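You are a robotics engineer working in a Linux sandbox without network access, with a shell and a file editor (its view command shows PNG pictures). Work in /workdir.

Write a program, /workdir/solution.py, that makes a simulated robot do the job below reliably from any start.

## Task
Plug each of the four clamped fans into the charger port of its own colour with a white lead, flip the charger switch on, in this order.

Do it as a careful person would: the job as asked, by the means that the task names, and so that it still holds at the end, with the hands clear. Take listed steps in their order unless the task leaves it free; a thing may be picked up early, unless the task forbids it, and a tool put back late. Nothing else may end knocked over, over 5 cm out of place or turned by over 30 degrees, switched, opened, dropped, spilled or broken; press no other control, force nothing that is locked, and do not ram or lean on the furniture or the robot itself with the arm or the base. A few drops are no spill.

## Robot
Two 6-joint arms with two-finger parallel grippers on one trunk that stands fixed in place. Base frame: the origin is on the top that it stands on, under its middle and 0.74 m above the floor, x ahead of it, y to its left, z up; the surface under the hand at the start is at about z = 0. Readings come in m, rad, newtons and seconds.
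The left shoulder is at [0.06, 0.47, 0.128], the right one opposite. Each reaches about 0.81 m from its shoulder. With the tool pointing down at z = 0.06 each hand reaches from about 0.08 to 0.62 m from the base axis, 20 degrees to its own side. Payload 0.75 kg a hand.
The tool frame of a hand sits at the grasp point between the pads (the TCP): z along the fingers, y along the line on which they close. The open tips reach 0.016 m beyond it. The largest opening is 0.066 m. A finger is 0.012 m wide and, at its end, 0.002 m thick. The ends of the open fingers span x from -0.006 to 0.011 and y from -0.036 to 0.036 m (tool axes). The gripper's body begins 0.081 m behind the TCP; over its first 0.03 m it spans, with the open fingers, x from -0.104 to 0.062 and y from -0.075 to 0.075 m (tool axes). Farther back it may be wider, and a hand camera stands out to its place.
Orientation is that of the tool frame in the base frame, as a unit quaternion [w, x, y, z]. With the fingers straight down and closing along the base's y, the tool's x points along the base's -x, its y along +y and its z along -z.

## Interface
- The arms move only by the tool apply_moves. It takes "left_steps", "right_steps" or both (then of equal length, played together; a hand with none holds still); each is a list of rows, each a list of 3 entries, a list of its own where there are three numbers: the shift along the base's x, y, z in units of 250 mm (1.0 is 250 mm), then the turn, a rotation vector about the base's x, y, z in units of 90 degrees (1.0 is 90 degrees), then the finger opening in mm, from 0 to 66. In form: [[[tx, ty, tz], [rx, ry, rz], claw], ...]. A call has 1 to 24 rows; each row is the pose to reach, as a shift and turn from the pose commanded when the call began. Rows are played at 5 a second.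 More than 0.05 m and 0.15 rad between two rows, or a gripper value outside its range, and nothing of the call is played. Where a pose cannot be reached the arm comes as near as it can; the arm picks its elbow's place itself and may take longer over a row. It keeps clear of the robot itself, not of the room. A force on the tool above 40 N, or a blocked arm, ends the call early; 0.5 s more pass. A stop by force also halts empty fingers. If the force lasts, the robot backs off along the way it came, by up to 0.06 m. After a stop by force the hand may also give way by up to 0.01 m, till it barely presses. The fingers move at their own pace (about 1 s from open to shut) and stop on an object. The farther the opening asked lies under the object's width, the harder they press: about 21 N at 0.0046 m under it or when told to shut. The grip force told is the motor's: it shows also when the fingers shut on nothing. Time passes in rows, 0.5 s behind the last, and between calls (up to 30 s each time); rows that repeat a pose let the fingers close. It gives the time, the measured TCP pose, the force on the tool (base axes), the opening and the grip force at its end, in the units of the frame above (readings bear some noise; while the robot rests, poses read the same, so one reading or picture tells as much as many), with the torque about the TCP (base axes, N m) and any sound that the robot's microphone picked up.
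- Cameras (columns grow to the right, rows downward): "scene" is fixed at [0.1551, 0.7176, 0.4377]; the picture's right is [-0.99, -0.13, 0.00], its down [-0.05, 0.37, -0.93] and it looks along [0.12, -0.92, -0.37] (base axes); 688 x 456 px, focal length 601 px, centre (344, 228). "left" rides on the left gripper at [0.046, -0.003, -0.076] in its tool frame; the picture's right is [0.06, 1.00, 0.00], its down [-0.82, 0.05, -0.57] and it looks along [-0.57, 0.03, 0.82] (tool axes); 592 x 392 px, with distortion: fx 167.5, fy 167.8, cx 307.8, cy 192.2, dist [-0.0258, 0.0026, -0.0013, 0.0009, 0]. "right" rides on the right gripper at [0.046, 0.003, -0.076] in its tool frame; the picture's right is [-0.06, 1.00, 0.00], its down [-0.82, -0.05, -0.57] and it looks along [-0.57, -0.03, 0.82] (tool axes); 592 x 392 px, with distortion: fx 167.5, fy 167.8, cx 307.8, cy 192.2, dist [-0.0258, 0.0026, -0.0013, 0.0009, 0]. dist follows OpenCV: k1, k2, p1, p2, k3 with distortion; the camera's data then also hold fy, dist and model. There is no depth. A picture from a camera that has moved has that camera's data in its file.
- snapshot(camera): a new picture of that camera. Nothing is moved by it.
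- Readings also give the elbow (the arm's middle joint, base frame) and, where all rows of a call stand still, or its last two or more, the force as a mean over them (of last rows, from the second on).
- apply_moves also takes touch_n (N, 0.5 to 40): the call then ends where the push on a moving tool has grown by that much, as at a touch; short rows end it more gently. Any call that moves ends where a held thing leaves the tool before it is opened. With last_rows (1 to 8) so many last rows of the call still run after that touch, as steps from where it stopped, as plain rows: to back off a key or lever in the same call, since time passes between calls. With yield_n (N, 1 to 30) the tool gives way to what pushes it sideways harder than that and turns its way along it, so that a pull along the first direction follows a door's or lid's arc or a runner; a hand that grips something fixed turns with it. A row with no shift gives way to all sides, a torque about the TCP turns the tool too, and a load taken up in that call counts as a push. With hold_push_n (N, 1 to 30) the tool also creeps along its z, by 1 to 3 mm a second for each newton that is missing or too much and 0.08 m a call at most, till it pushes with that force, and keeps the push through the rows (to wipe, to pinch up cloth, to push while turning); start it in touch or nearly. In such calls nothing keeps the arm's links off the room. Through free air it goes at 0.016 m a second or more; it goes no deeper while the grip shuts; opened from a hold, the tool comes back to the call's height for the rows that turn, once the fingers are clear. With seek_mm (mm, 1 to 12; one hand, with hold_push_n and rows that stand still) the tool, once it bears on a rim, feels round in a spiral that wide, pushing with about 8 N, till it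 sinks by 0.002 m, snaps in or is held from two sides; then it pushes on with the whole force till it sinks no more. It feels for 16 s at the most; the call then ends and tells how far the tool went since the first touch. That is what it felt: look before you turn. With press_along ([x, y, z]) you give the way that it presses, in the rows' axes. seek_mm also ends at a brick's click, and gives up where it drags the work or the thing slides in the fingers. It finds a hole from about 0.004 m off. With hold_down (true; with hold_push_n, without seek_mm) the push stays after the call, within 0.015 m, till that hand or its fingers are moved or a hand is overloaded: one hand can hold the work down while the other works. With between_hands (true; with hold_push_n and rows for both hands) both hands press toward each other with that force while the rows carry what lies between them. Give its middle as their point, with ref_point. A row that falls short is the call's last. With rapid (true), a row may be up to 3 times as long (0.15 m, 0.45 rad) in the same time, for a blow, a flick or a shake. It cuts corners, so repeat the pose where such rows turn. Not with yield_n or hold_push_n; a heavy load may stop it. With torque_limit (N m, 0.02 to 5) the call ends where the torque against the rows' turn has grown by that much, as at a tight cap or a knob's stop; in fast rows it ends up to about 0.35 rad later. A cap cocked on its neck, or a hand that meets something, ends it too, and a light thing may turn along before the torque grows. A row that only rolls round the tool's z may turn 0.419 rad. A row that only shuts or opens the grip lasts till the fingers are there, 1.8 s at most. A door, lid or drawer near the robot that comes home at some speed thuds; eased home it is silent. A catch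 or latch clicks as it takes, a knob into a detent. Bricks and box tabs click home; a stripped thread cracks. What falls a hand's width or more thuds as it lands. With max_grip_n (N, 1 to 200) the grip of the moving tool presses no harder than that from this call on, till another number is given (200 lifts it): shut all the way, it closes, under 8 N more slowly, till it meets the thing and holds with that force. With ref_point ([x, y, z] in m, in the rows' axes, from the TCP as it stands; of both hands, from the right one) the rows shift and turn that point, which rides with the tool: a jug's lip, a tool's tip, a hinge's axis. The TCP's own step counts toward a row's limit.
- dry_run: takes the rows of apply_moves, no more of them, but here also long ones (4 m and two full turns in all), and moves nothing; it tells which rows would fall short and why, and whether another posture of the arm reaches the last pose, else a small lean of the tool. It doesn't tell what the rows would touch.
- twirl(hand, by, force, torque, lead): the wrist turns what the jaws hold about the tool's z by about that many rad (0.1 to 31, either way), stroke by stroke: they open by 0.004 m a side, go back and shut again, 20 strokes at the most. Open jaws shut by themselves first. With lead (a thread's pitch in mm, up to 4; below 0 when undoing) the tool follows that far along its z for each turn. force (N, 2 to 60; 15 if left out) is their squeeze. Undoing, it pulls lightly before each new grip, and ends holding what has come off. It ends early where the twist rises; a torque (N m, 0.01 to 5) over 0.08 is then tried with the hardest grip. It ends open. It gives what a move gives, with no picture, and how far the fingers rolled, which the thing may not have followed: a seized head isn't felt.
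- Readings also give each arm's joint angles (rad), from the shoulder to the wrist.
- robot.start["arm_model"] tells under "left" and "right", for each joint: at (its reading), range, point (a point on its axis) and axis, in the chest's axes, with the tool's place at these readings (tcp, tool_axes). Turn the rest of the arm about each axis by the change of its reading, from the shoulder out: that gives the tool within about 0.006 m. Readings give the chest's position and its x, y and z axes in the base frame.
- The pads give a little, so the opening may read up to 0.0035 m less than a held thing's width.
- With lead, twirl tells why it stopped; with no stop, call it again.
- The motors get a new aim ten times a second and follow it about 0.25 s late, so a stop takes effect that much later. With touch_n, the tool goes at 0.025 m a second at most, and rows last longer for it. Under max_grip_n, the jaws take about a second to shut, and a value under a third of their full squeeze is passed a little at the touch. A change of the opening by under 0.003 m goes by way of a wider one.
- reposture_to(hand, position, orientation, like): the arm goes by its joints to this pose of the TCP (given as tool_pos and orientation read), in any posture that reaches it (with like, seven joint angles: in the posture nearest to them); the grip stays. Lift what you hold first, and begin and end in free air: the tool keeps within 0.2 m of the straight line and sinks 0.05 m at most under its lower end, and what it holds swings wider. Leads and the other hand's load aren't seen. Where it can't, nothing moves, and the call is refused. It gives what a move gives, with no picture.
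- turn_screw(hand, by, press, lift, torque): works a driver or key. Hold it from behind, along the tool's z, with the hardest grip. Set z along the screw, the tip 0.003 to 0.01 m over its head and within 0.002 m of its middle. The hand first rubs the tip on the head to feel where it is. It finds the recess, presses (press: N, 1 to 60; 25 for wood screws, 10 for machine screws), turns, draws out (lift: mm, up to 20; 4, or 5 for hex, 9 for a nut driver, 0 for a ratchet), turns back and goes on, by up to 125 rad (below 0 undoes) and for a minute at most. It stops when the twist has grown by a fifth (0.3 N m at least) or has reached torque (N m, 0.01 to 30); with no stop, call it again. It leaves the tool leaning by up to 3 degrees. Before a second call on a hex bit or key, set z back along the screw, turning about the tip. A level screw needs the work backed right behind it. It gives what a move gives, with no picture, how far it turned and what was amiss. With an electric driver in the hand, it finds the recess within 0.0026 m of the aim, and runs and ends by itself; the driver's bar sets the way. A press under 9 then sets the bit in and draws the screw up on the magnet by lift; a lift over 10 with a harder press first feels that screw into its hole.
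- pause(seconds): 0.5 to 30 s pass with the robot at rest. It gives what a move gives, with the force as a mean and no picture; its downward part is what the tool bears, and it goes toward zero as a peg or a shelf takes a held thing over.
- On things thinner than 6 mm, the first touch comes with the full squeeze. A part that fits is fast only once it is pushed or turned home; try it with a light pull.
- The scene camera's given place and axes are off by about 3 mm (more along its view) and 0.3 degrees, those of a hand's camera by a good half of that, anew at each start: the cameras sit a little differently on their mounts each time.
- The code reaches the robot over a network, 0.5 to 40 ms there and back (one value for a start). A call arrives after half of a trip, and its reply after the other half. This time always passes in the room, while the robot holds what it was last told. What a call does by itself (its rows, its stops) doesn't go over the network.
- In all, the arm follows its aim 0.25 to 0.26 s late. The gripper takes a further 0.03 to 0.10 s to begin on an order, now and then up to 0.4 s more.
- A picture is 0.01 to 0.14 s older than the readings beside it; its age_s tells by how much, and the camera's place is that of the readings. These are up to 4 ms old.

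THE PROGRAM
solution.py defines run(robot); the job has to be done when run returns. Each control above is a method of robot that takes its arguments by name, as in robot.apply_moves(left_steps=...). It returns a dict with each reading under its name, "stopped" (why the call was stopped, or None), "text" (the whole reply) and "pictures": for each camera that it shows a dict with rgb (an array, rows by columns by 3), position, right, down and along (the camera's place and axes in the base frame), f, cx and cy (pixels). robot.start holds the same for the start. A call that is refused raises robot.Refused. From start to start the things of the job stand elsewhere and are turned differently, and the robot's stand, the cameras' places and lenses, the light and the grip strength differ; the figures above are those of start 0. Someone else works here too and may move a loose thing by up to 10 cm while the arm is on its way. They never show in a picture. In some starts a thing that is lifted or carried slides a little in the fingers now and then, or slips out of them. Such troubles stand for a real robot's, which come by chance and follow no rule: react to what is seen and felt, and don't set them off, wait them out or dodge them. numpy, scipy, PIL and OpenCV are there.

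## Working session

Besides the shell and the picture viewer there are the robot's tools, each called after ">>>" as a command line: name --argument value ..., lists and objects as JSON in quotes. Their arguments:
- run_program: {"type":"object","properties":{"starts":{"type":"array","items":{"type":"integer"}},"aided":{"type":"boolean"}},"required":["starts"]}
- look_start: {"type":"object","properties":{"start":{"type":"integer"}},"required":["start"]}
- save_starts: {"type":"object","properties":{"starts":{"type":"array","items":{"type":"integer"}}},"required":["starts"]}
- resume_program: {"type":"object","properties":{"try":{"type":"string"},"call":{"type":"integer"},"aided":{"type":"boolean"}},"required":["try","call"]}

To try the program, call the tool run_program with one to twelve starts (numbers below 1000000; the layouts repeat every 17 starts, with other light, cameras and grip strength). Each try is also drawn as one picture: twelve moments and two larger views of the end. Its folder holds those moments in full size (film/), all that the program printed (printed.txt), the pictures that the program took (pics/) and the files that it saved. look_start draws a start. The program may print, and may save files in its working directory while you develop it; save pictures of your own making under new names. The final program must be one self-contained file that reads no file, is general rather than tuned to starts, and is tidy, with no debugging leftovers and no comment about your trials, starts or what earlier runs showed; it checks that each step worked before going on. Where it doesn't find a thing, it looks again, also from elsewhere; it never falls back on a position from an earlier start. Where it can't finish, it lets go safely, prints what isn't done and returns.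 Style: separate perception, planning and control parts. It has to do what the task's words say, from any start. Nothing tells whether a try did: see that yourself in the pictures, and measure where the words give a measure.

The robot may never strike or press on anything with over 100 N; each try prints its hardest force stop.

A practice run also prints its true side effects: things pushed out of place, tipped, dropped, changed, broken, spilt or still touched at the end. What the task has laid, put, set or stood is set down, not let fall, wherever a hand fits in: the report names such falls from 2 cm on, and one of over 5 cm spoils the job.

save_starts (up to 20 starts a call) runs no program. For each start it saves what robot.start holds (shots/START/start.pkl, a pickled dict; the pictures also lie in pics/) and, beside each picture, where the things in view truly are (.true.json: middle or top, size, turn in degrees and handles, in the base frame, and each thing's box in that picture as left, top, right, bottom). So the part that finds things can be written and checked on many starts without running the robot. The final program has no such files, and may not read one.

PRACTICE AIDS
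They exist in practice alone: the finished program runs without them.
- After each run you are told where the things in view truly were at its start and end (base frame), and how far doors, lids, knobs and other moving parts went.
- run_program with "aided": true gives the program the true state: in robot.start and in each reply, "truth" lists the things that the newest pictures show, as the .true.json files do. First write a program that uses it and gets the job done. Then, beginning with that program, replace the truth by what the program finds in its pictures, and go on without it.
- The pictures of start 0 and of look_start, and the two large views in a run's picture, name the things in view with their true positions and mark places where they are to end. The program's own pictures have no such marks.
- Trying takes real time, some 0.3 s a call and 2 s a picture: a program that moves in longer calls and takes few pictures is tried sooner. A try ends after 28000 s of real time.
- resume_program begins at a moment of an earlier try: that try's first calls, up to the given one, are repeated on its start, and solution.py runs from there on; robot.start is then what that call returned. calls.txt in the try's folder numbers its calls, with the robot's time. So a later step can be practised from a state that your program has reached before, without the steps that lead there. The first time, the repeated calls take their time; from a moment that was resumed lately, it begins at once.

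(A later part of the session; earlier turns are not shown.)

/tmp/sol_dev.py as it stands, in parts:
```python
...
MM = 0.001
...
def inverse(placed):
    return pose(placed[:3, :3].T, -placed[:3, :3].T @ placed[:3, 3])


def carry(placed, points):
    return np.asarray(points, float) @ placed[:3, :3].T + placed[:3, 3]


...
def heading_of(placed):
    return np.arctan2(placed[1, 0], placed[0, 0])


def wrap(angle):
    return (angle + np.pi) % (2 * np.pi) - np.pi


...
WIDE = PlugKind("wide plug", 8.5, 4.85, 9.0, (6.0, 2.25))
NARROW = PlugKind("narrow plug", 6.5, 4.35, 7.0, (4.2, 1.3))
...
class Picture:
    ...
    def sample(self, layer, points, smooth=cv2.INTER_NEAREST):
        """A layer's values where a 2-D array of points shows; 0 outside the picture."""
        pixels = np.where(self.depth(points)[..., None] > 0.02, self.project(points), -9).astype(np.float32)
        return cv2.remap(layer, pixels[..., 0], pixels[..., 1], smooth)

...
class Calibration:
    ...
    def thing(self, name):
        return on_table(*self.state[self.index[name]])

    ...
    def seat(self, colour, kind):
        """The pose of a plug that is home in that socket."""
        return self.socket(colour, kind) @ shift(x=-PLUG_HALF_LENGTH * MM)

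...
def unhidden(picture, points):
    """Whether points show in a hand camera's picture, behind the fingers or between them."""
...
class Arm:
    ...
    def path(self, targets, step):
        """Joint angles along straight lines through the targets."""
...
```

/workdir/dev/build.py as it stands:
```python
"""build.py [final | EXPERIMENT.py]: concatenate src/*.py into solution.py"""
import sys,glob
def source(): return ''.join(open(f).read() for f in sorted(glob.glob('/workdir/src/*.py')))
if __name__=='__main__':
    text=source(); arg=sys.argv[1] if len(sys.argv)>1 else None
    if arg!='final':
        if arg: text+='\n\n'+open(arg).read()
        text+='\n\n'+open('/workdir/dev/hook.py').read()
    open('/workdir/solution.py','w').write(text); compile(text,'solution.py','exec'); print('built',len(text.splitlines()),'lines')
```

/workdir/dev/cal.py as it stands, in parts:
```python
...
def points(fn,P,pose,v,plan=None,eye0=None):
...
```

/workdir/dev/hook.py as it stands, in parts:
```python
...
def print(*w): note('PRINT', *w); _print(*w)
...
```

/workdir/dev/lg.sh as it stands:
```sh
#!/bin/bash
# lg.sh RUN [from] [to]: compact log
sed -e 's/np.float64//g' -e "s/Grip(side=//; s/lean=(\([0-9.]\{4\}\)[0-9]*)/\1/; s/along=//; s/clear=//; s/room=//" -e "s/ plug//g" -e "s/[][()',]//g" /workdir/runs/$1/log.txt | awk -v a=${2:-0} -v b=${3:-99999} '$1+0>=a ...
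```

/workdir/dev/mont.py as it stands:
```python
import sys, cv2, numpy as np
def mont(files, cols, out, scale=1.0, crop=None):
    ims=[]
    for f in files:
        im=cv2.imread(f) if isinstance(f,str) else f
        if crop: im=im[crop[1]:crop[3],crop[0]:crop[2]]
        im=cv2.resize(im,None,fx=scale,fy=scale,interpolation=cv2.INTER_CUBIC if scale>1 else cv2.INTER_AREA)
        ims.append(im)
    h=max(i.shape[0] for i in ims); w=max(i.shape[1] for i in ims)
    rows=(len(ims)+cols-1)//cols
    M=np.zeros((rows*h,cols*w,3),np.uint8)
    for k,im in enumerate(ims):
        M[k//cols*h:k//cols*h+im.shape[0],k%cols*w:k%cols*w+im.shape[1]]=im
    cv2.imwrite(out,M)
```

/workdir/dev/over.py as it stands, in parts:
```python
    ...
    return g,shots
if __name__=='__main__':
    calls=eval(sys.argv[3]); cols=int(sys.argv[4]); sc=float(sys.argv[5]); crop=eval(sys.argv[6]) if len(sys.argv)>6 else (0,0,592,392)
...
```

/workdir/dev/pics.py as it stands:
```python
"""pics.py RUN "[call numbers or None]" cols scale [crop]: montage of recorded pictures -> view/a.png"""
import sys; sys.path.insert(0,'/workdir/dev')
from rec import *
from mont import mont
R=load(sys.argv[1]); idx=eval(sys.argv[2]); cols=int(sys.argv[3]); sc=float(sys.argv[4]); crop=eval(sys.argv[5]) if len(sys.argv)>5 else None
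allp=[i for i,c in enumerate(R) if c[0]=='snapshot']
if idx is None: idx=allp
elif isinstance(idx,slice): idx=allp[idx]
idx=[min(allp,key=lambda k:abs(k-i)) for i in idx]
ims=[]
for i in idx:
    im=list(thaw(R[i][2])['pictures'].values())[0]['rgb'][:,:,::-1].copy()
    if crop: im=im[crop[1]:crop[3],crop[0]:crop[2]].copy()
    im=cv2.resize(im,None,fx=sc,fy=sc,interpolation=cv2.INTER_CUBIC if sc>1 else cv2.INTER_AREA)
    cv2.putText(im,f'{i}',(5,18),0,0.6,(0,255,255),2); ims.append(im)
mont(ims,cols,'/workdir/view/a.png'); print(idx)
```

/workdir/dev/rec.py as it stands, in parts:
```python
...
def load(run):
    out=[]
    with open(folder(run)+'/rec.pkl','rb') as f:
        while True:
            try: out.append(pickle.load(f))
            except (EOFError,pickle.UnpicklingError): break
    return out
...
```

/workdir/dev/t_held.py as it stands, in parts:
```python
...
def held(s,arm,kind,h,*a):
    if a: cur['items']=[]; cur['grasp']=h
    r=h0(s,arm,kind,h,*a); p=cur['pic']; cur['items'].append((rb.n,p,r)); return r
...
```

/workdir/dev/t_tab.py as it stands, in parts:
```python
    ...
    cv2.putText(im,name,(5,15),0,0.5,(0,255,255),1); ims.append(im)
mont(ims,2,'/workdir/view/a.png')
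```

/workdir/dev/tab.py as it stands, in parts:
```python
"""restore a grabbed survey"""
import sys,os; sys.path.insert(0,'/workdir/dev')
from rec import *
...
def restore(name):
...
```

```bash
cd /workdir; cat > dev/layouts.py <<'E'
"""truth of the 17 layouts: LAY[k] = (charger xy, [ {kind: (x,y,heading)}, corners ])"""
import json,glob,numpy as np
def layout(k):
    seen={}
    for f in sorted(glob.glob(f'/workdir/shots/{k}/pics/*.true.json'))[::-1]:
        d=json.load(open(f)); d=d if isinstance(d,list) else d.get('things',d)
        for t in d: seen.setdefault((t['name'],tuple(t.get('centre',()))),t)
    T=list(seen.values())
    X=0.3975 if k in (7,8) else 0.4475; Y={1:-0.13,4:-0.03,7:-0.03,8:-0.03,13:-0.18}.get(k,-0.08)
    return (X,Y),T
E
python - <<'E'
import sys; sys.path.insert(0,'/workdir/dev')
from layouts import *
import cv2
from mont import mont
ims=[]
for k in range(17):
    (X,Y),T=layout(k); S=420
    im=np.full((200,420,3),40,np.uint8)
    px=lambda x,y:(int(210-(y-Y)*S),int(25-(x-X)*S))
    cv2.rectangle(im,px(X,Y+.095),px(X+.09,Y-.095),(200,200,200),-1)
    for (p,f,c) in ((63,-160,(180,130,255)),(21,255,(255,120,170)),(-21,160,(0,220,255)),(-63,-255,(255,170,60))):
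        cv2.rectangle(im,px(X,Y+f/1e3+.02),px(X+.09,Y+f/1e3-.02),c,-1)
        half=(p-f)/2e3; depth=np.sqrt(2*(0.95*.33/np.pi)**2-half**2); a=np.linspace(0,np.pi,30)
        pts=[px(X,Y+p/1e3)]+[px(X-.033-np.sin(t)*depth,Y+(p+f)/2e3+np.cos(t)*half) for t in a]+[px(X,Y+f/1e3)]
        cv2.polylines(im,[np.array(pts)],False,tuple(int(v*.6) for v in c),1,cv2.LINE_AA)
    n=0
    for t in T:
        if t['name']=='charging lead':
            c=t['corners']; cv2.polylines(im,[np.array([px(*q[:2]) for q in (c[2],c[1],c[0],c[3])])],False,(255,255,255),1,cv2.LINE_AA)
        elif 'plug' in t['name']:
            n+=1; cv2.circle(im,px(*t['centre'][:2]),5 if 'wide' in t['name'] else 3,(0,255,0) if 'wide' in t['name'] else (0,0,255),-1)
        elif 'centre' in t and t['centre'][0]<X-.01: cv2.circle(im,px(*t['centre'][:2]),2,(128,128,128),-1)
    cv2.circle(im,px(0,0),int(.08*S),(90,90,90),1)
    cv2.putText(im,f'{k} ({n})',(3,195),0,0.5,(0,255,255),1); cv2.rectangle(im,(0,0),(419,199),(0,0,0),1); ims.append(im)
mont(ims,4,'/workdir/view/a.png')
E
```

```text
(no output)
```

View /workdir/view/a.png

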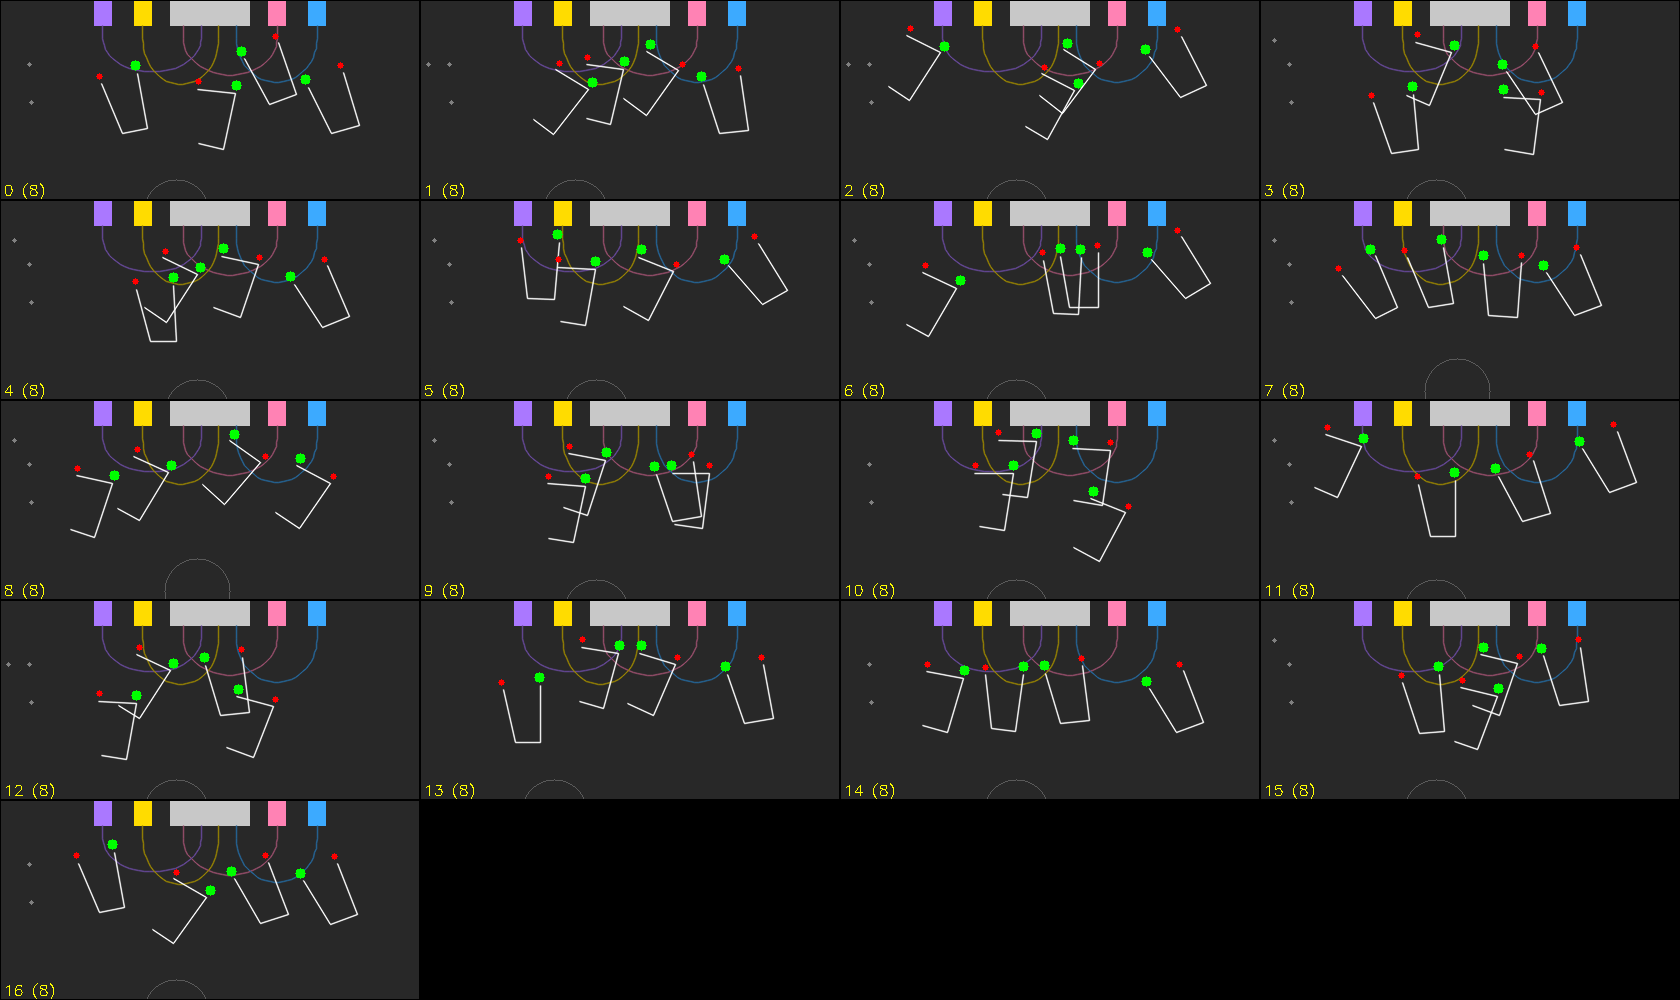

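```bash
cd /workdir; ls runs/015_start9 runs/015_start9/film | head -40; python - <<'E'
import sys,glob,cv2; sys.path.insert(0,'/workdir/dev')
from mont import mont
ims=[]
for r in (9,10,14,15,16,25):
    f=sorted(glob.glob(f'/workdir/runs/015_start{r}/film/*'))[-1]; im=cv2.imread(f); print(f,im.shape); ims.append(im)
mont([cv2.resize(i,None,fx=560/i.shape[1],fy=560/i.shape[1],interpolation=cv2.INTER_AREA) for i in ims],3,'/workdir/view/a.png')
E
```

```text
runs/015_start9:
calls.txt
film
film.png
log.txt
pics
printed.txt
rec.pkl
solution.py

runs/015_start9/film:
00_0s.png
01_28s.png
02_60s.png
03_82s.png
04_112s.png
05_141s.png
06_183s.png
07_229s.png
08_284s.png
09_356s.png
10_439s.png
11_539s.png
/workdir/runs/015_start9/film/11_539s.png (400, 640, 3)
/workdir/runs/015_start10/film/11_594s.png (400, 640, 3)
/workdir/runs/015_start14/film/11_770s.png (400, 640, 3)
/workdir/runs/015_start15/film/11_611s.png (400, 640, 3)
/workdir/runs/015_start16/film/11_723s.png (400, 640, 3)
/workdir/runs/015_start25/film/11_608s.png (400, 640, 3)
```

View /workdir/view/a.png

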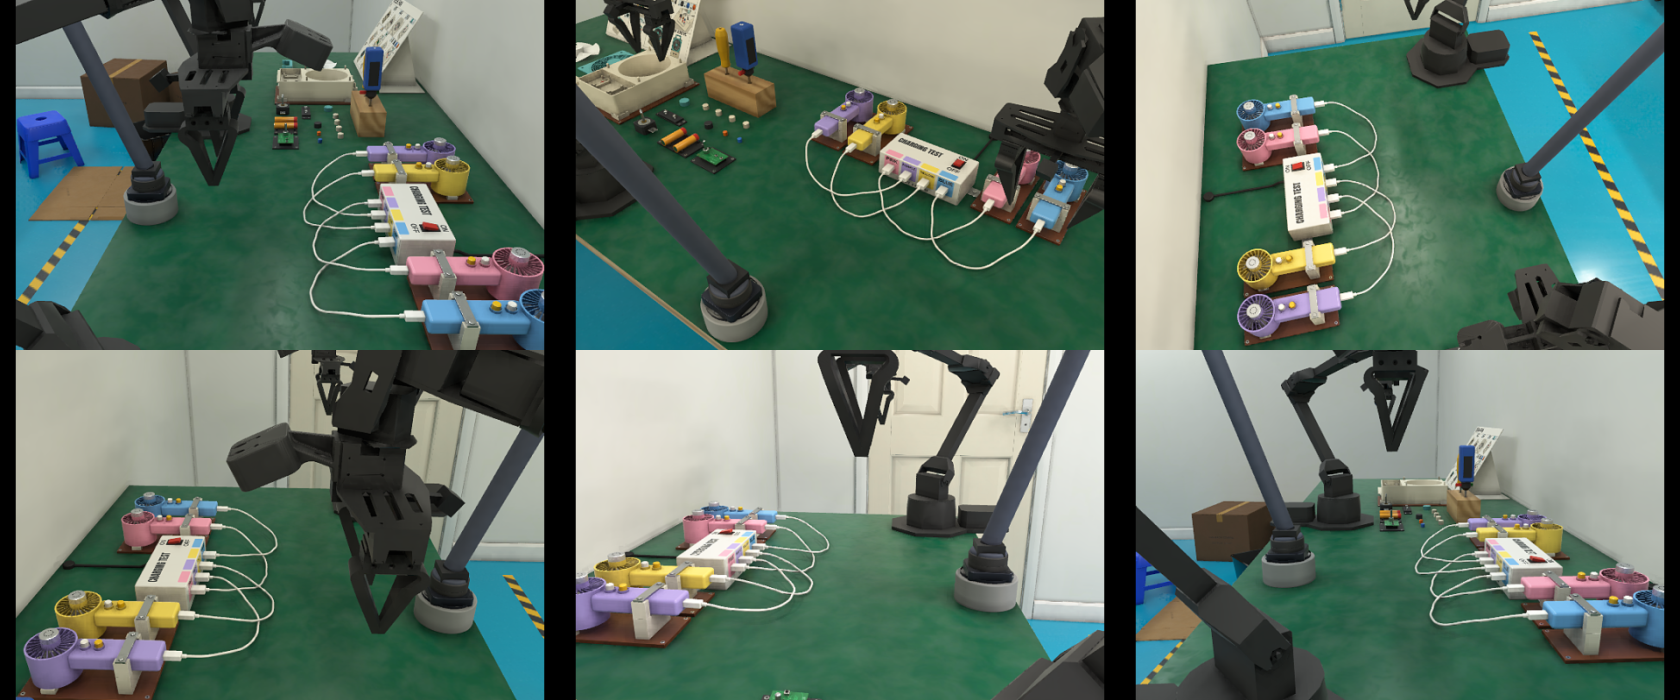

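```bash
cd /workdir; export OMP_NUM_THREADS=1 OPENBLAS_NUM_THREADS=1; (SRC=/workdir/bak/src_015 timeout 1500 python dev/grab.py 015_start9 015_start14 015_start19 > /tmp/g1.txt 2>&1 &) ; SRC=/workdir/bak/src_015 timeout 560 python dev/grab.py 015_start10 2>&1 | tail -3; ls tables | grep -c 015_
```

```text
All four fans are connected and the charger is on.
64
```

```bash
cd /workdir; export OMP_NUM_THREADS=1 OPENBLAS_NUM_THREADS=1; cat > dev/t_loop.py <<'E'
import sys,time,glob; sys.path.insert(0,'/workdir/dev')
from tab import *
def darkness(pictures,points):
    flat=points.reshape(1,-1,3); tot=0; n=0
    for p in pictures:
        v=unhidden(p,flat)[0]; d=1-p.sample(p.pale,flat,cv2.INTER_LINEAR)[0]
        tot=tot+v*d**2; n=n+v
    return (tot+0.15)/(n+0.5)
def trace(pictures,seat,end=None,width=500):
    step=5*MM; bends=np.radians(list(product((-20,-10,-4,0,4,10,20),(-9,-3,0,3,9))))
    places=carry(seat,(-0.02,0,0))[None]; ang=np.array([[heading_of(seat)+np.pi,0]]); costs=np.zeros(1); pts=places[:,None]; best=(np.inf,None)
    for count in range(1,70):
        par=np.repeat(np.arange(len(costs)),len(bends)); b=np.tile(bends,(len(costs),1)); ang=ang[par]+b
        way=np.c_[np.cos(ang[:,0])*np.cos(ang[:,1]),np.sin(ang[:,0])*np.cos(ang[:,1]),np.sin(ang[:,1])]
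        places=places[par]+step*way
        costs=costs[par]+darkness(pictures,places)+2*(b**2).sum(1)+(np.minimum(places[:,2]-0.001,0)/0.002)**2
        cells=np.c_[np.round(places/(2*MM)),np.round(wrap(ang)/0.15)].astype(int)@(10**12,10**9,10**6,1000,1)
        o=np.argsort(costs); ch=o[np.sort(np.unique(cells[o],return_index=True)[1])][:width]
        places,ang,costs=places[ch],ang[ch],costs[ch]; pts=np.concatenate([pts[par[ch]],places[:,None]],1)
        if end is not None and count>58:
            t=costs+(np.linalg.norm(places-end,axis=1)/0.004)**2
            if t.min()<best[0]: best=(t.min(),pts[t.argmin()])
    return best if end is not None else (costs[0],pts[0])
if __name__=='__main__':
    im=np.full((620,1400,3),30,np.uint8); S=2000
    col=dict(pink=(180,130,255),purple=(255,120,170),yellow=(0,220,255),blue=(255,170,60))
    for name in sys.argv[1:]:
        eyes,pics,leads,planner=restore(name); c=eyes.calibration; ch=inverse(c.thing('charger'))
        for l in leads:
            if len(l.seated)==2:
                t=time.time(); cost,p=trace(pics,c.seat(l.colour,NARROW),carry(c.seat(l.colour,WIDE),(-.02,0,0))); q=carry(ch,p)
                print(name,l.colour,round(cost,1),len(p),'apex',round(q[:,0].min(),3),'z',(q[::8,2]*1000).round().astype(int),round(time.time()-t,1))
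                if cost<25:
                    cv2.polylines(im,[np.c_[700-q[:,1]*S,20-q[:,0]*S].astype(np.int32)],False,col[l.colour],1,cv2.LINE_AA)
                    cv2.polylines(im,[np.c_[700-q[:,1]*S,600-q[:,2]*S].astype(np.int32)],False,col[l.colour],1,cv2.LINE_AA)
    for x in range(0,201,50): cv2.line(im,(0,20+x*2),(1400,20+x*2),(70,70,70),1); cv2.putText(im,str(-x),(0,18+x*2),0,.4,(200,200,200))
    for z in (0,25,50): cv2.line(im,(0,600-z*2),(1400,600-z*2),(70,70,70),1); cv2.putText(im,f'z{z}',(0,598-z*2),0,.4,(200,200,200))
    cv2.imwrite('/workdir/view/a.png',im)
E
N=""; for r in 013_start13 013_start2 013_start3 013_start4 013_start7 015_start10 015_start11 015_start9; do N="$N $(ls tables | grep ${r}_ | sed 's/.pkl//' | tail -1)"; done; python dev/t_loop.py $N
```

```text
013_start13_319 yellow 8.6 64 apex -0.144 z [49 46 41 39 35 32 31 31] 0.7
013_start13_319 pink 7911.4 60 apex -0.325 z [49 52 56 61 63 65 67 70] 0.8
013_start13_319 blue 6374.6 60 apex -0.322 z [49 49 49 49 49 49 49 49] 0.9
013_start2_467 purple 4.2 67 apex -0.125 z [49 39 29 19 12  9 13 22 31] 1.3
013_start2_467 blue 1053.8 60 apex -0.136 z [ 49  49  50  53  57  67  93 126] 1.4
013_start2_467 yellow 4.8 66 apex -0.145 z [49 37 22 12  5 10 18 26 32] 1.1
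013_start3_379 purple 6.5 66 apex -0.128 z [49 49 44 40 36 33 31 31 31] 0.8
013_start3_379 pink 6.0 68 apex -0.137 z [49 46 33 18 10 11 15 20 29] 0.7
013_start3_379 yellow 6.3 66 apex -0.148 z [49 43 33 21  9  3 10 20 30] 1.1
013_start4_363 purple 4.5 68 apex -0.129 z [49 42 31 18  4 11 20 31 34] 1.6
013_start4_363 blue 6.1 66 apex -0.144 z [49 44 32 24 13  5 14 23 31] 1.8
013_start4_363 yellow 4.6 68 apex -0.15 z [49 41 27 12  4  3  8 18 26] 1.6
013_start7_339 purple 7684.8 60 apex -0.324 z [49 49 49 49 49 49 49 49] 0.9
013_start7_339 yellow 7071.7 60 apex -0.325 z [49 50 54 58 62 66 70 75] 0.9
013_start7_339 pink 27.9 64 apex -0.131 z [49 49 49 46 41 41 35 27] 0.9
015_start10_348 purple 3.3 68 apex -0.13 z [49 43 33 25 16 19 23 27 36] 2.6
015_start10_348 yellow 3.1 67 apex -0.148 z [49 41 25 10  2  3 11 21 31] 2.0
015_start10_348 pink 3.3 68 apex -0.13 z [49 37 23  8  1  5 15 24 32] 2.8
015_start11_338 pink 3.9 68 apex -0.132 z [49 43 30 16  7 12 17 25 33] 1.6
015_start11_338 yellow 4.4 68 apex -0.147 z [49 43 27 14  5  3 13 23 33] 2.3
015_start9_331 pink 4.4 68 apex -0.133 z [49 43 31 15  9 10 16 26 33] 1.6
015_start9_331 yellow 5.6 67 apex -0.148 z [49 43 32 16  3  3 14 23 31] 1.6
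015_start9_331 purple 786.2 62 apex -0.124 z [ 49  49  53  59  73  90 108 126] 1.8
```

View /workdir/view/a.png

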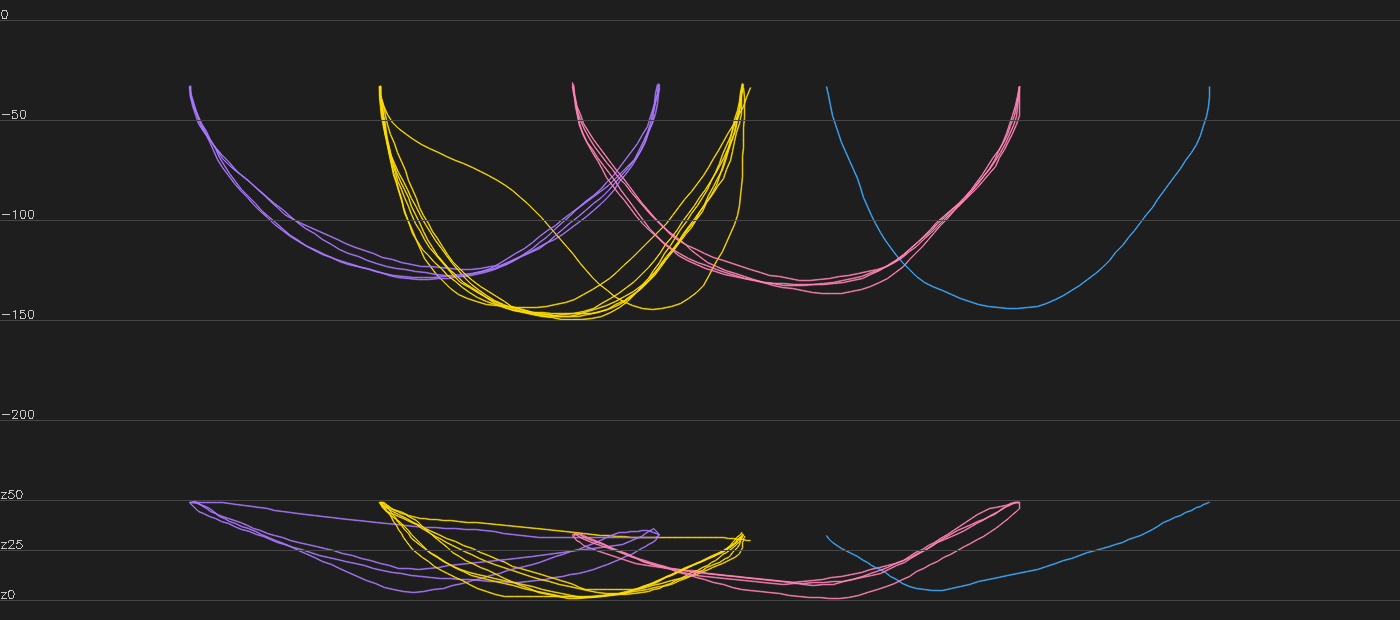

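```bash
cd /workdir; cat > dev/t_order.py <<'E'
import sys; sys.path.insert(0,'/workdir/dev')
from layouts import *
import cv2
from itertools import permutations
R=dict(pink=(63,-160),purple=(21,255),yellow=(-21,160),blue=(-63,-255))
def loop(c):
    p,f=R[c]; half=(p-f)/2e3; depth=np.sqrt(2*(1.01*.33/np.pi)**2-half**2); a=np.linspace(0,np.pi,30)
    return np.array([(0.05,p/1e3)]+[(-.033-np.sin(t)*depth,(p+f)/2e3+np.cos(t)*half) for t in a]+[(0.05,f/1e3)],np.float32)
def trapped(c,xy,sock_y,strict):
    d=cv2.pointPolygonTest(loop(c),tuple(map(float,xy)),True)
    if d<-0.02: return 0
    inside=min(R[c])<sock_y<max(R[c])
    return 0 if (inside and d>0.03 and not strict) else 1
for k in range(17):
    (X,Y),T=layout(k); leads=[]
    for t in T:
        if t['name']=='charging lead': leads.append({})
        elif 'plug' in t['name']: leads[-1][t['name'][0]]=np.array(t['centre'][:2])-(X,Y)
    leads=[l for l in leads if len(l)==2]; leads.sort(key=lambda l:(l['n']+l['w'])[1])
    out=[]
    for strict in (True,False):
      for assigns in ([('blue','pink','yellow','purple')],[(*a,*b) for a in permutations(('blue','pink')) for b in permutations(('yellow','purple'))]):
        best=None
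        for A in assigns:
            for o in permutations(range(4)):
                tr=[(j,e) for jj,j in enumerate(o) for e in 'nw' if any(trapped(A[i],leads[j][e],R[A[j]][e=='n'],strict) for i in o[:jj])]
                if best is None or len(tr)<best[0]: best=(len(tr),len({j for j,_ in tr}),' '.join(A[i][:2] for i in o))
        out.append(best)
    print(k,len(leads),out)
E
python dev/t_order.py
```

```text
0 4 [(0, 0, 'ye pi bl pu'), (0, 0, 'ye pi bl pu'), (0, 0, 'ye pi bl pu'), (0, 0, 'ye pi bl pu')]
1 4 [(1, 1, 'pu ye pi bl'), (1, 1, 'pu ye pi bl'), (0, 0, 'pu ye pi bl'), (0, 0, 'pu ye pi bl')]
2 4 [(0, 0, 'ye pi bl pu'), (0, 0, 'ye pi bl pu'), (0, 0, 'bl ye pi pu'), (0, 0, 'bl ye pi pu')]
3 4 [(0, 0, 'ye pi bl pu'), (0, 0, 'ye pi bl pu'), (0, 0, 'ye pi bl pu'), (0, 0, 'ye pi bl pu')]
4 4 [(2, 2, 'pi bl ye pu'), (2, 2, 'pi bl ye pu'), (1, 1, 'bl pi pu ye'), (1, 1, 'bl pi pu ye')]
5 4 [(1, 1, 'pi bl ye pu'), (1, 1, 'pi bl ye pu'), (1, 1, 'pi bl ye pu'), (1, 1, 'pi bl ye pu')]
6 4 [(1, 1, 'ye pi bl pu'), (0, 0, 'pu pi bl ye'), (1, 1, 'pi ye bl pu'), (0, 0, 'pu bl pi ye')]
7 4 [(1, 1, 'pi bl ye pu'), (1, 1, 'pi bl ye pu'), (1, 1, 'bl pi ye pu'), (1, 1, 'bl pi ye pu')]
8 4 [(0, 0, 'pi bl ye pu'), (0, 0, 'pi bl ye pu'), (0, 0, 'pi bl ye pu'), (0, 0, 'pi bl ye pu')]
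9 4 [(2, 2, 'ye pi bl pu'), (2, 2, 'ye pi bl pu'), (2, 2, 'bl pi pu ye'), (2, 2, 'bl pi pu ye')]
10 4 [(1, 1, 'ye pi bl pu'), (1, 1, 'ye pi bl pu'), (0, 0, 'pi bl ye pu'), (0, 0, 'pi bl ye pu')]
11 4 [(0, 0, 'ye pi bl pu'), (0, 0, 'ye pi bl pu'), (0, 0, 'bl ye pi pu'), (0, 0, 'bl ye pi pu')]
12 4 [(0, 0, 'pi bl ye pu'), (0, 0, 'pi bl ye pu'), (0, 0, 'pi bl ye pu'), (0, 0, 'pi bl ye pu')]
13 4 [(1, 1, 'pi bl ye pu'), (1, 1, 'pi bl ye pu'), (0, 0, 'bl pi ye pu'), (0, 0, 'bl pi ye pu')]
14 4 [(0, 0, 'pi bl ye pu'), (0, 0, 'pi bl ye pu'), (0, 0, 'pi bl ye pu'), (0, 0, 'pi bl ye pu')]
15 4 [(2, 1, 'bl pu ye pi'), (2, 1, 'bl pu ye pi'), (1, 1, 'bl ye pi pu'), (1, 1, 'bl ye pi pu')]
16 4 [(0, 0, 'pi bl ye pu'), (0, 0, 'pi bl ye pu'), (0, 0, 'bl pi ye pu'), (0, 0, 'bl pi ye pu')]
```

```bash
cd /workdir; export OMP_NUM_THREADS=1 OPENBLAS_NUM_THREADS=1; cat /tmp/g1.txt; W=200 dev/lg.sh 015_start6 592 880 | grep -v -e pull -e survey; python - <<'E'
import sys; sys.path.insert(0,'/workdir/dev')
from rec import *
R=load('015_start6')
for i in (649,650,651,652,667,668,835,836,837):
    n,k,r=R[i]; print(i,n,len(k.get('right_steps',[])),r.get('right_tool_pos'),r.get('right_contact_force'),r.get('right_joint angles'),r.get('stopped'))
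E
python dev/pics.py 015_start6 "[649,654,702,800,806,809,812,830,843]" 3 0.75
```

```text
592 STEP pink narrow narrow 0.362 -0.147 0.004 right 0.20 -3 1.3 4.5 None
594 fit 0.86 -0.6 -0.2 0.5 -38.2 -2.8 3.7
594 grip 0.0 right 0.20 -3 1.3 4.5
596 fit 0.89 -0.1 0. 0.2 1.7 10.3 -5.5
599 down 0.1 -0.7 0. -0.6 -1. 7.1
600 shut 0.0121 -1.6 1.8 9.9
601 held 0.88 1.8 0. -30.4 190
602 carried 0.012 -4.3 -3.4 -0.9 None
604 held 0.8 0. 0.1 3.3 217
607 held 0.78 -0.2 0.1 16.9 207
612 aim 0 0 -2.3 -0.8 -1.7
613 push 0.5/3.8 | 0.6/9.8 | 0.8/14.0 | 1.1/23.0
619 held 0.81 -0. 0.1 -9.1 216
622 held 0.88 -0.2 0. 35.7 211
627 aim 0 0 -0.7 0.6 0.5
628 push 0.9/15.7 | 2.8/19.9 | 6.6/17.6 SNAP | 6.8/28.1
635 seat pink narrow 0.86 -0.1 0.5 0.4 -3.7 21.1 -2.4
649 STEP pink wide wide 0.428 0.032 0.005 right 0.61 -3 1.3 4.5 None
651 PRINT Trying again: the right arm was stopped: stopped in row 15 right hand: the force on the tool passed its limit at 40 N the readings are from after the stop; the commanded pose is now the meas
666 STEP pink wide wide 0.427 0.032 0.005 right 0.61 -7 1.3 4.5 None
668 PRINT Trying again: the right arm was stopped: stopped in row 15 right hand: the force on the tool passed its limit at 40 N the readings are from after the stop; the commanded pose is now the meas
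683 STEP pink wide wide 0.427 0.031 0.005 right 0.61 -3 1.3 4.5 None
685 PRINT Trying again: the right arm was stopped: stopped in row 15 right hand: the force on the tool passed its limit at 40 N the readings are from after the stop; the commanded pose is now the meas
700 STEP pink wide wide 0.427 0.031 0.005 right 0.61 -3 1.3 4.5 None
703 fit 0.61 -0.1 0.1 0.9 7.5 1.7 -24. 
703 grip 2.24 right 0.61 -3 1.3 4.5
705 fit 0.46 -1.5 0. -0.5 -7.7 10. -7.6
708 down -1. -0.7 -0.8 -4.9 -6. 1.6
709 shut 0.0162 -5.3 -7.4 0.5
710 held 0.68 1.3 -0. -62.2 42
710 slid 0.79 6.1 0.1 0.5 -2.1 164. 4.7
711 carried 0.0162 -0.9 -0.3 2.6 None
713 held 0.74 0.3 -0.2 4.9 228
716 held 0.75 0.3 -0.2 -2.4 217
719 aim 0 0 -1.5 0.9 -0.4
720 push 1.0/6.4 | 4.0/6.9 | 5.6/10.9 | 5.4/15.2 | 5.3/18.9 | 5.2/23.7 | 5.2/25.4 | 5.7/31.8
730 held 0.72 1.1 0.1 -53.3 217
733 held 0.72 -0.6 -0. -8. 244
735 aim 0 0 -1.6 0.7 -0.2
736 push 1.7/-0.5 | 4.9/-1.5 | 6.8/1.2 | 8.0/6.1 | 9.2/7.8 | 10.5/11.5 | 14.1/7.2 SNAP | 14.3/17.5
747 seat pink wide 0.93 -2.2 0.5 0. -0.9 -69. 1. 
752 STEP blue wide wide 0.386 -0.312 0.005 right 0.20 -3 4.4 4.5 None
754 fit 0.77 -0.7 0.4 0.5 3.1 14.4 -5.1
754 grip 0.57 right 0.20 -3 1.3 4.5
756 fit 0.78 -0.3 0.2 0.4 -10.2 23.8 2.8
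759 down 0.8 0.1 0.1 -0.1 0. 3.2
760 shut 0.0158 -1.8 -0.4 3.2
761 held 0.77 -0.3 -0.1 -20.2 49
762 carried 0.0158 1.3 1.7 2.6 None
764 held 0.75 0.1 -0.1 -24.4 187
767 held 0.91 0.1 -0.2 -2.6 221
769 aim 0 0 -0.4 0.9 0.4
770 push 1.4/4.3 | 2.7/7.9 | 3.9/10.2 | 7.9/8.7 SNAP | 8.1/16.2
778 seat blue wide 0.87 -0.5 0.8 0.5 -10. 8.3 0.1
796 STEP blue narrow narrow 0.439 -0.37 0.004 right 0.61 -3 1.3 4.5 None
799 fit 0.85 -1.1 -0.7 0.3 -16.6 -0.6 8.2
799 grip 0.82 right 0.48 -7 1.3 4.5
801 fit 0.83 -1.9 -0.1 0.3 39.6 9.6 -3.7
804 down 0.2 -0.5 -0.5 1.4 1.1 2.9
805 shut 0.0115 1.4 0.7 7.1
806 held 0.76 1.5 0.1 -83.1 41
807 carried 0.0115 -0.1 1.2 3.1 None
809 held 0.66 -0.7 0.1 -25. 144
809 slid 0.87 5.4 0.1 0.6 -3.3 343.1 -7.5
812 held 0.96 1.6 0.1 33.2 111
817 aim 0 0 -2.5 -1.5 -1.6
818 push 0.1/6.7 | 3.5/6.1 | 5.8/6.7 | 7.6/12.5 | 8.9/15.4 | 10.2/17.8 | 11.6/19.0 | 12.3/21.7 | 14.9/21.6 | 15.3/24.5
830 held 0.33 0.1 0.2 23.2 106
830 slid 0.4 -0.2 -0. 2.2 -0.2 -45. 4.4
831 carried 0.0115 1.9 0.8 5. None
839 PRINT Trying again: the narrow doesnt show between the fingers as it should
871 PRINT Stopped: no lies where it can be taken
872 PRINT Not done: the blue fan is not connected; the charger is not switched on.
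872 PRINT calls 872 real s 1591 cpu 402

649 snapshot 0 None None None None
650 apply_moves 0 [0.1931, -0.3674, 0.2851] [2.5, 2.3, 0.9] [0.686, -0.593, 0.0, 1.913, -0.024, 1.845, 0.686] None
651 apply_moves 15 [0.4165, 0.0126, 0.055] [3.4, 5.4, -1.6] [0.958, 0.606, 0.0, 1.356, -0.122, 0.641, 0.194] stopped in row 15 (right hand): the force on the tool passed its limit at 40 N (the readings are from after the stop); the commanded pose is now the measured one
652 apply_moves 6 [0.419, 0.0132, 0.0868] [-0.7, -0.1, -5.3] [0.958, 0.578, 0.0, 1.292, -0.113, 0.74, 0.176] None
667 apply_moves 0 [0.1943, -0.3622, 0.2835] [3.2, 3.0, 2.1] [0.707, -0.593, 0.0, 1.916, -0.026, 1.82, 0.705] None
668 apply_moves 15 [0.4166, -0.0019, 0.0596] [3.5, 6.2, 3.6] [0.935, 0.56, 0.0, 1.421, -0.082, 0.618, 0.117] stopped in row 15 (right hand): the force on the tool passed its limit at 40 N (the readings are from after the stop); the commanded pose is now the measured one
835 apply_moves 4 [0.4249, -0.3579, 0.0234] [-4.3, -14.2, 31.9] [0.686, 0.279, 0.0, 2.243, -1.271, 0.86, 2.304] None
836 apply_moves 3 [0.4256, -0.3575, 0.0242] [0.5, -0.1, 1.7] [0.689, 0.283, 0.0, 2.238, -1.267, 0.866, 2.302] stopped in row 3 (right hand): the force on the tool passed its limit at 40 N (the readings are from after the stop); the commanded pose is now the measured one
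837 apply_moves 2 [0.4282, -0.3561, 0.0269] [-1.3, -2.2, -1.0] [0.688, 0.283, 0.0, 2.227, -1.267, 0.871, 2.304] None
[649, 655, 703, 799, 806, 809, 812, 830, 843]
```

View /workdir/view/a.png

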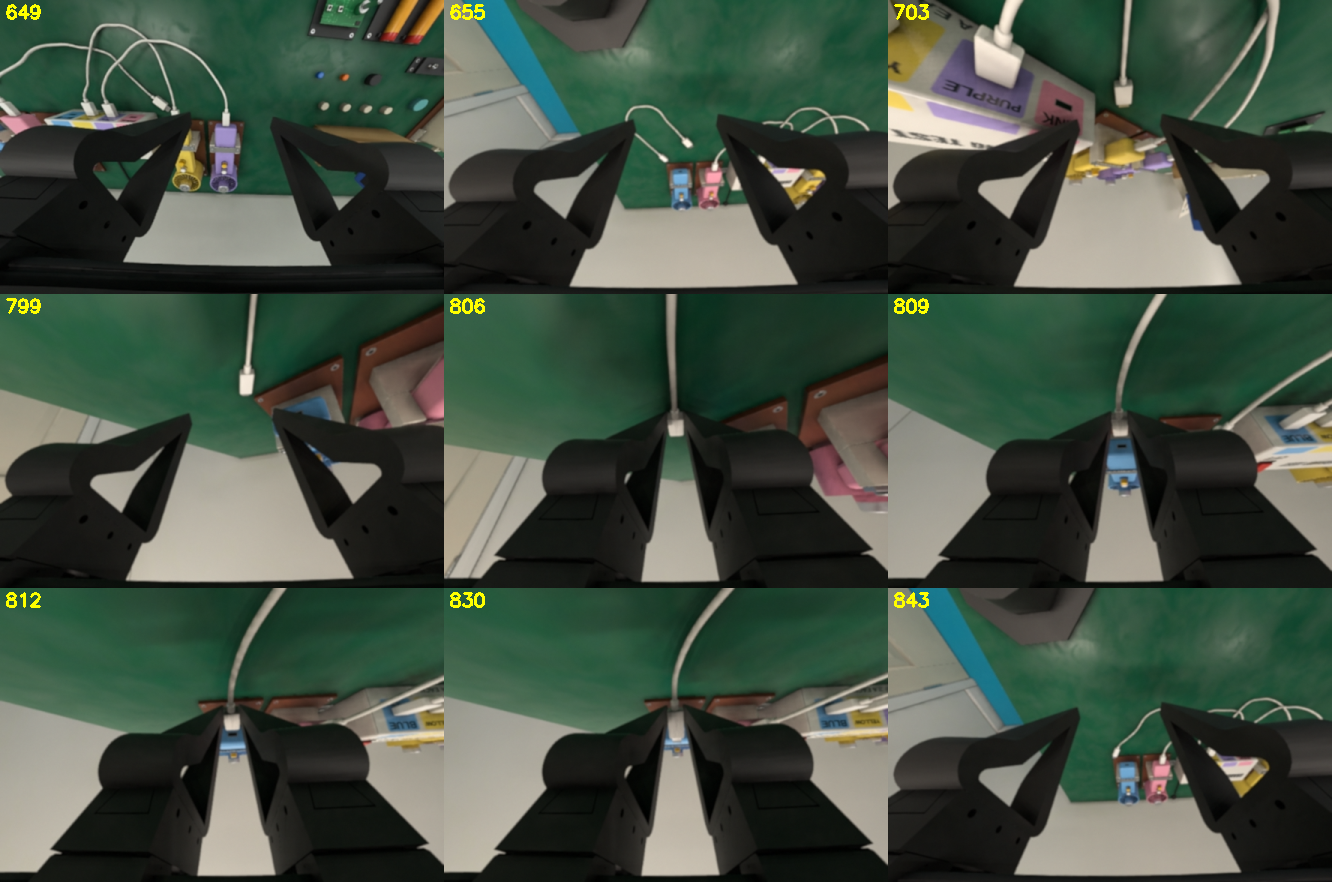

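```bash
cd /workdir; python - <<'E'
import glob,re
import numpy as np
from collections import defaultdict
snaps=defaultdict(list); first=defaultdict(list)
for f in sorted(glob.glob('/workdir/runs/01[345]_*/log.txt')):
    L=[re.sub(r'[\[\](),]|np.float64',' ',l).split() for l in open(f)]
    lean=None; acc=None; held=[]; n=0
    for i,w in enumerate(L):
        if len(w)<2: continue
        if w[1]=='grip': lean=float(w[w.index('lean=')+1]) if 'lean=' in w else None; acc=[]; held=[]; n=0
        if w[1]=='STEP': kind=w[3]
        if w[1]=='held': held.append(float(w[2]))
        if w[1]=='aim': n+=1
        if w[1]=='slid' and float(w[2])>held[-1]+0.1: acc.append((w[0],held[-1],w[2],w[3],w[7]))
        if w[1]=='push' and w[-1]=='True':
            snaps[round(lean,2),kind].append((float(w[3]),n))
            if acc: print(f.split('/')[3],kind,round(lean,2),acc,'snap at',w[3],'attempt',n)
        if w[1]=='PRINT' and 'Trying' in w and acc: print(f.split('/')[3],kind,round(lean,2),acc,' '.join(w[4:12])); acc=[]
for k in sorted(snaps):
    a=np.array(snaps[k]); print(k,len(a),'depth %.1f +- %.1f'%(a[:,0].mean(),a[:,0].std()),'attempts',np.bincount(a[:,1].astype(int))[1:])
E
W=200 dev/lg.sh 015_start15 | grep -B12 "between the fingers" | grep -v -e pull -e survey
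```

```text
013_start3 narrow 0.21 [('346', 0.51, '0.87', '2.7', '7.8')] snap at 6.8 attempt 2
015_start19 narrow 0.61 [('179', 0.69, '0.85', '7.3', '260.1')] snap at 15.7 attempt 1
015_start6 wide 0.61 [('710', 0.68, '0.79', '6.1', '164.')] snap at 14.1 attempt 2
015_start6 narrow 0.49 [('809', 0.66, '0.87', '5.4', '343.1')] the narrow plug doesn't show between the fingers
(0.07, 'wide') 1 depth 8.8 +- 0.0 attempts [1]
(0.21, 'narrow') 57 depth 7.0 +- 0.6 attempts [41 14  2]
(0.21, 'wide') 41 depth 8.6 +- 0.7 attempts [33  8]
(0.35, 'narrow') 3 depth 8.0 +- 0.4 attempts [2 0 1]
(0.35, 'wide') 12 depth 8.5 +- 0.8 attempts [9 2 1]
(0.49, 'wide') 4 depth 9.3 +- 0.3 attempts [3 1]
(0.61, 'narrow') 2 depth 11.3 +- 4.4 attempts [2]
(0.61, 'wide') 6 depth 10.2 +- 1.8 attempts [3 3]
328 push 0.6/1.4 | 1.0/2.9 | 2.4/7.4 | 5.2/3.8 SNAP | 6.7/11.0
336 seat yellow narrow 0.92 -0.7 -0.4 0.3 5.1 26.2 -1.3
355 STEP yellow wide wide 0.329 -0.123 0.005 right 0.20 1 1.3 4.5 None
358 fit 0.79 -0.7 0.4 0. 36.7 6.9 -10.5
358 grip 0.0 right 0.20 -3 1.3 4.5
360 fit 0.71 -0.4 -0.2 0.1 7.6 -1.6 1.4
365 down -0.1 -0.8 -1. -9.1 -10.4 7.3
366 shut 0.0161 -8. -10.2 8.5
367 held 0.28 1. -0.1 20.1 108
367 slid 0.32 6.7 -0.4 -0.2 4.2 -210.2 -31.3
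367 PRINT Trying again: the wide doesnt show between the fingers as it should
```

```bash
cd /workdir; export OMP_NUM_THREADS=1 OPENBLAS_NUM_THREADS=1; W=200 dev/lg.sh 015_start19 | grep -e STEP -e PRINT; python dev/pics.py 015_start15 "[358,360,367]" 3 0.8; cp view/a.png /tmp/p1.png;  python dev/pics.py 015_start19 "[270,272,278]" 3 0.8; cp view/a.png /tmp/p2.png; python dev/pics.py 015_start11 "[17,25,27]" 3 0.8; python - <<'E'
import cv2,numpy as np
cv2.imwrite('/workdir/view/a.png',np.vstack([cv2.imread(f) for f in ('/tmp/p1.png','/tmp/p2.png','/workdir/view/a.png')]))
E
```

```text
27 STEP pink narrow narrow 0.356 -0.199 0.004 right 0.20 -3 1.3 4.5 None
80 STEP pink wide wide 0.405 -0.128 0.005 right 0.20 -3 1.3 4.5 None
124 STEP blue wide wide 0.387 -0.308 0.005 right 0.20 -3 1.3 4.5 None
169 STEP blue narrow narrow 0.433 -0.371 0.004 right 0.61 -7 1.3 4.5 None
215 STEP yellow wide wide 0.307 -0.149 0.005 right 0.20 -7 1.3 4.5 None
268 STEP yellow narrow narrow 0.348 -0.068 0.004 left 0.34 -3 1.3 4.5 None
332 PRINT Trying again: the left arm cant reach 0.35 -0.05 0.07
354 PRINT The narrow is not in the pink socket.
381 STEP yellow narrow narrow 0.432 0.076 0.004 left 0.20 -7 1.3 4.5 None
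434 STEP pink narrow narrow 0.352 -0.1 0.004 right 0.20 -7 1.3 3.0 None
479 STEP purple wide wide 0.399 0.171 0.005 left 0.20 -3 1.3 4.5 0.349 0.099 0.005
518 STEP purple narrow cable 0.411 0.236 0.002 left 0.20 -3 0.4 4.5 0.372 0.227 0.002
557 STEP purple narrow narrow 0.398 0.233 0.004 left 0.20 -3 1.3 4.5 None
607 STEP purple wide wide 0.356 0.102 0.005 left 0.20 -7 1.3 4.5 0.309 0.059 0.005
635 STEP purple wide wide 0.313 0.058 0.005 left 0.20 -3 1.3 4.5 0.289 0.019 0.005
661 STEP purple wide wide 0.293 0.018 0.005 right 0.20 -3 1.3 4.5 None
719 PRINT All four fans are connected and the charger is on.
719 PRINT calls 719 real s 1275 cpu 284
[358, 360, 367]
[271, 271, 278]
[16, 25, 27]
```

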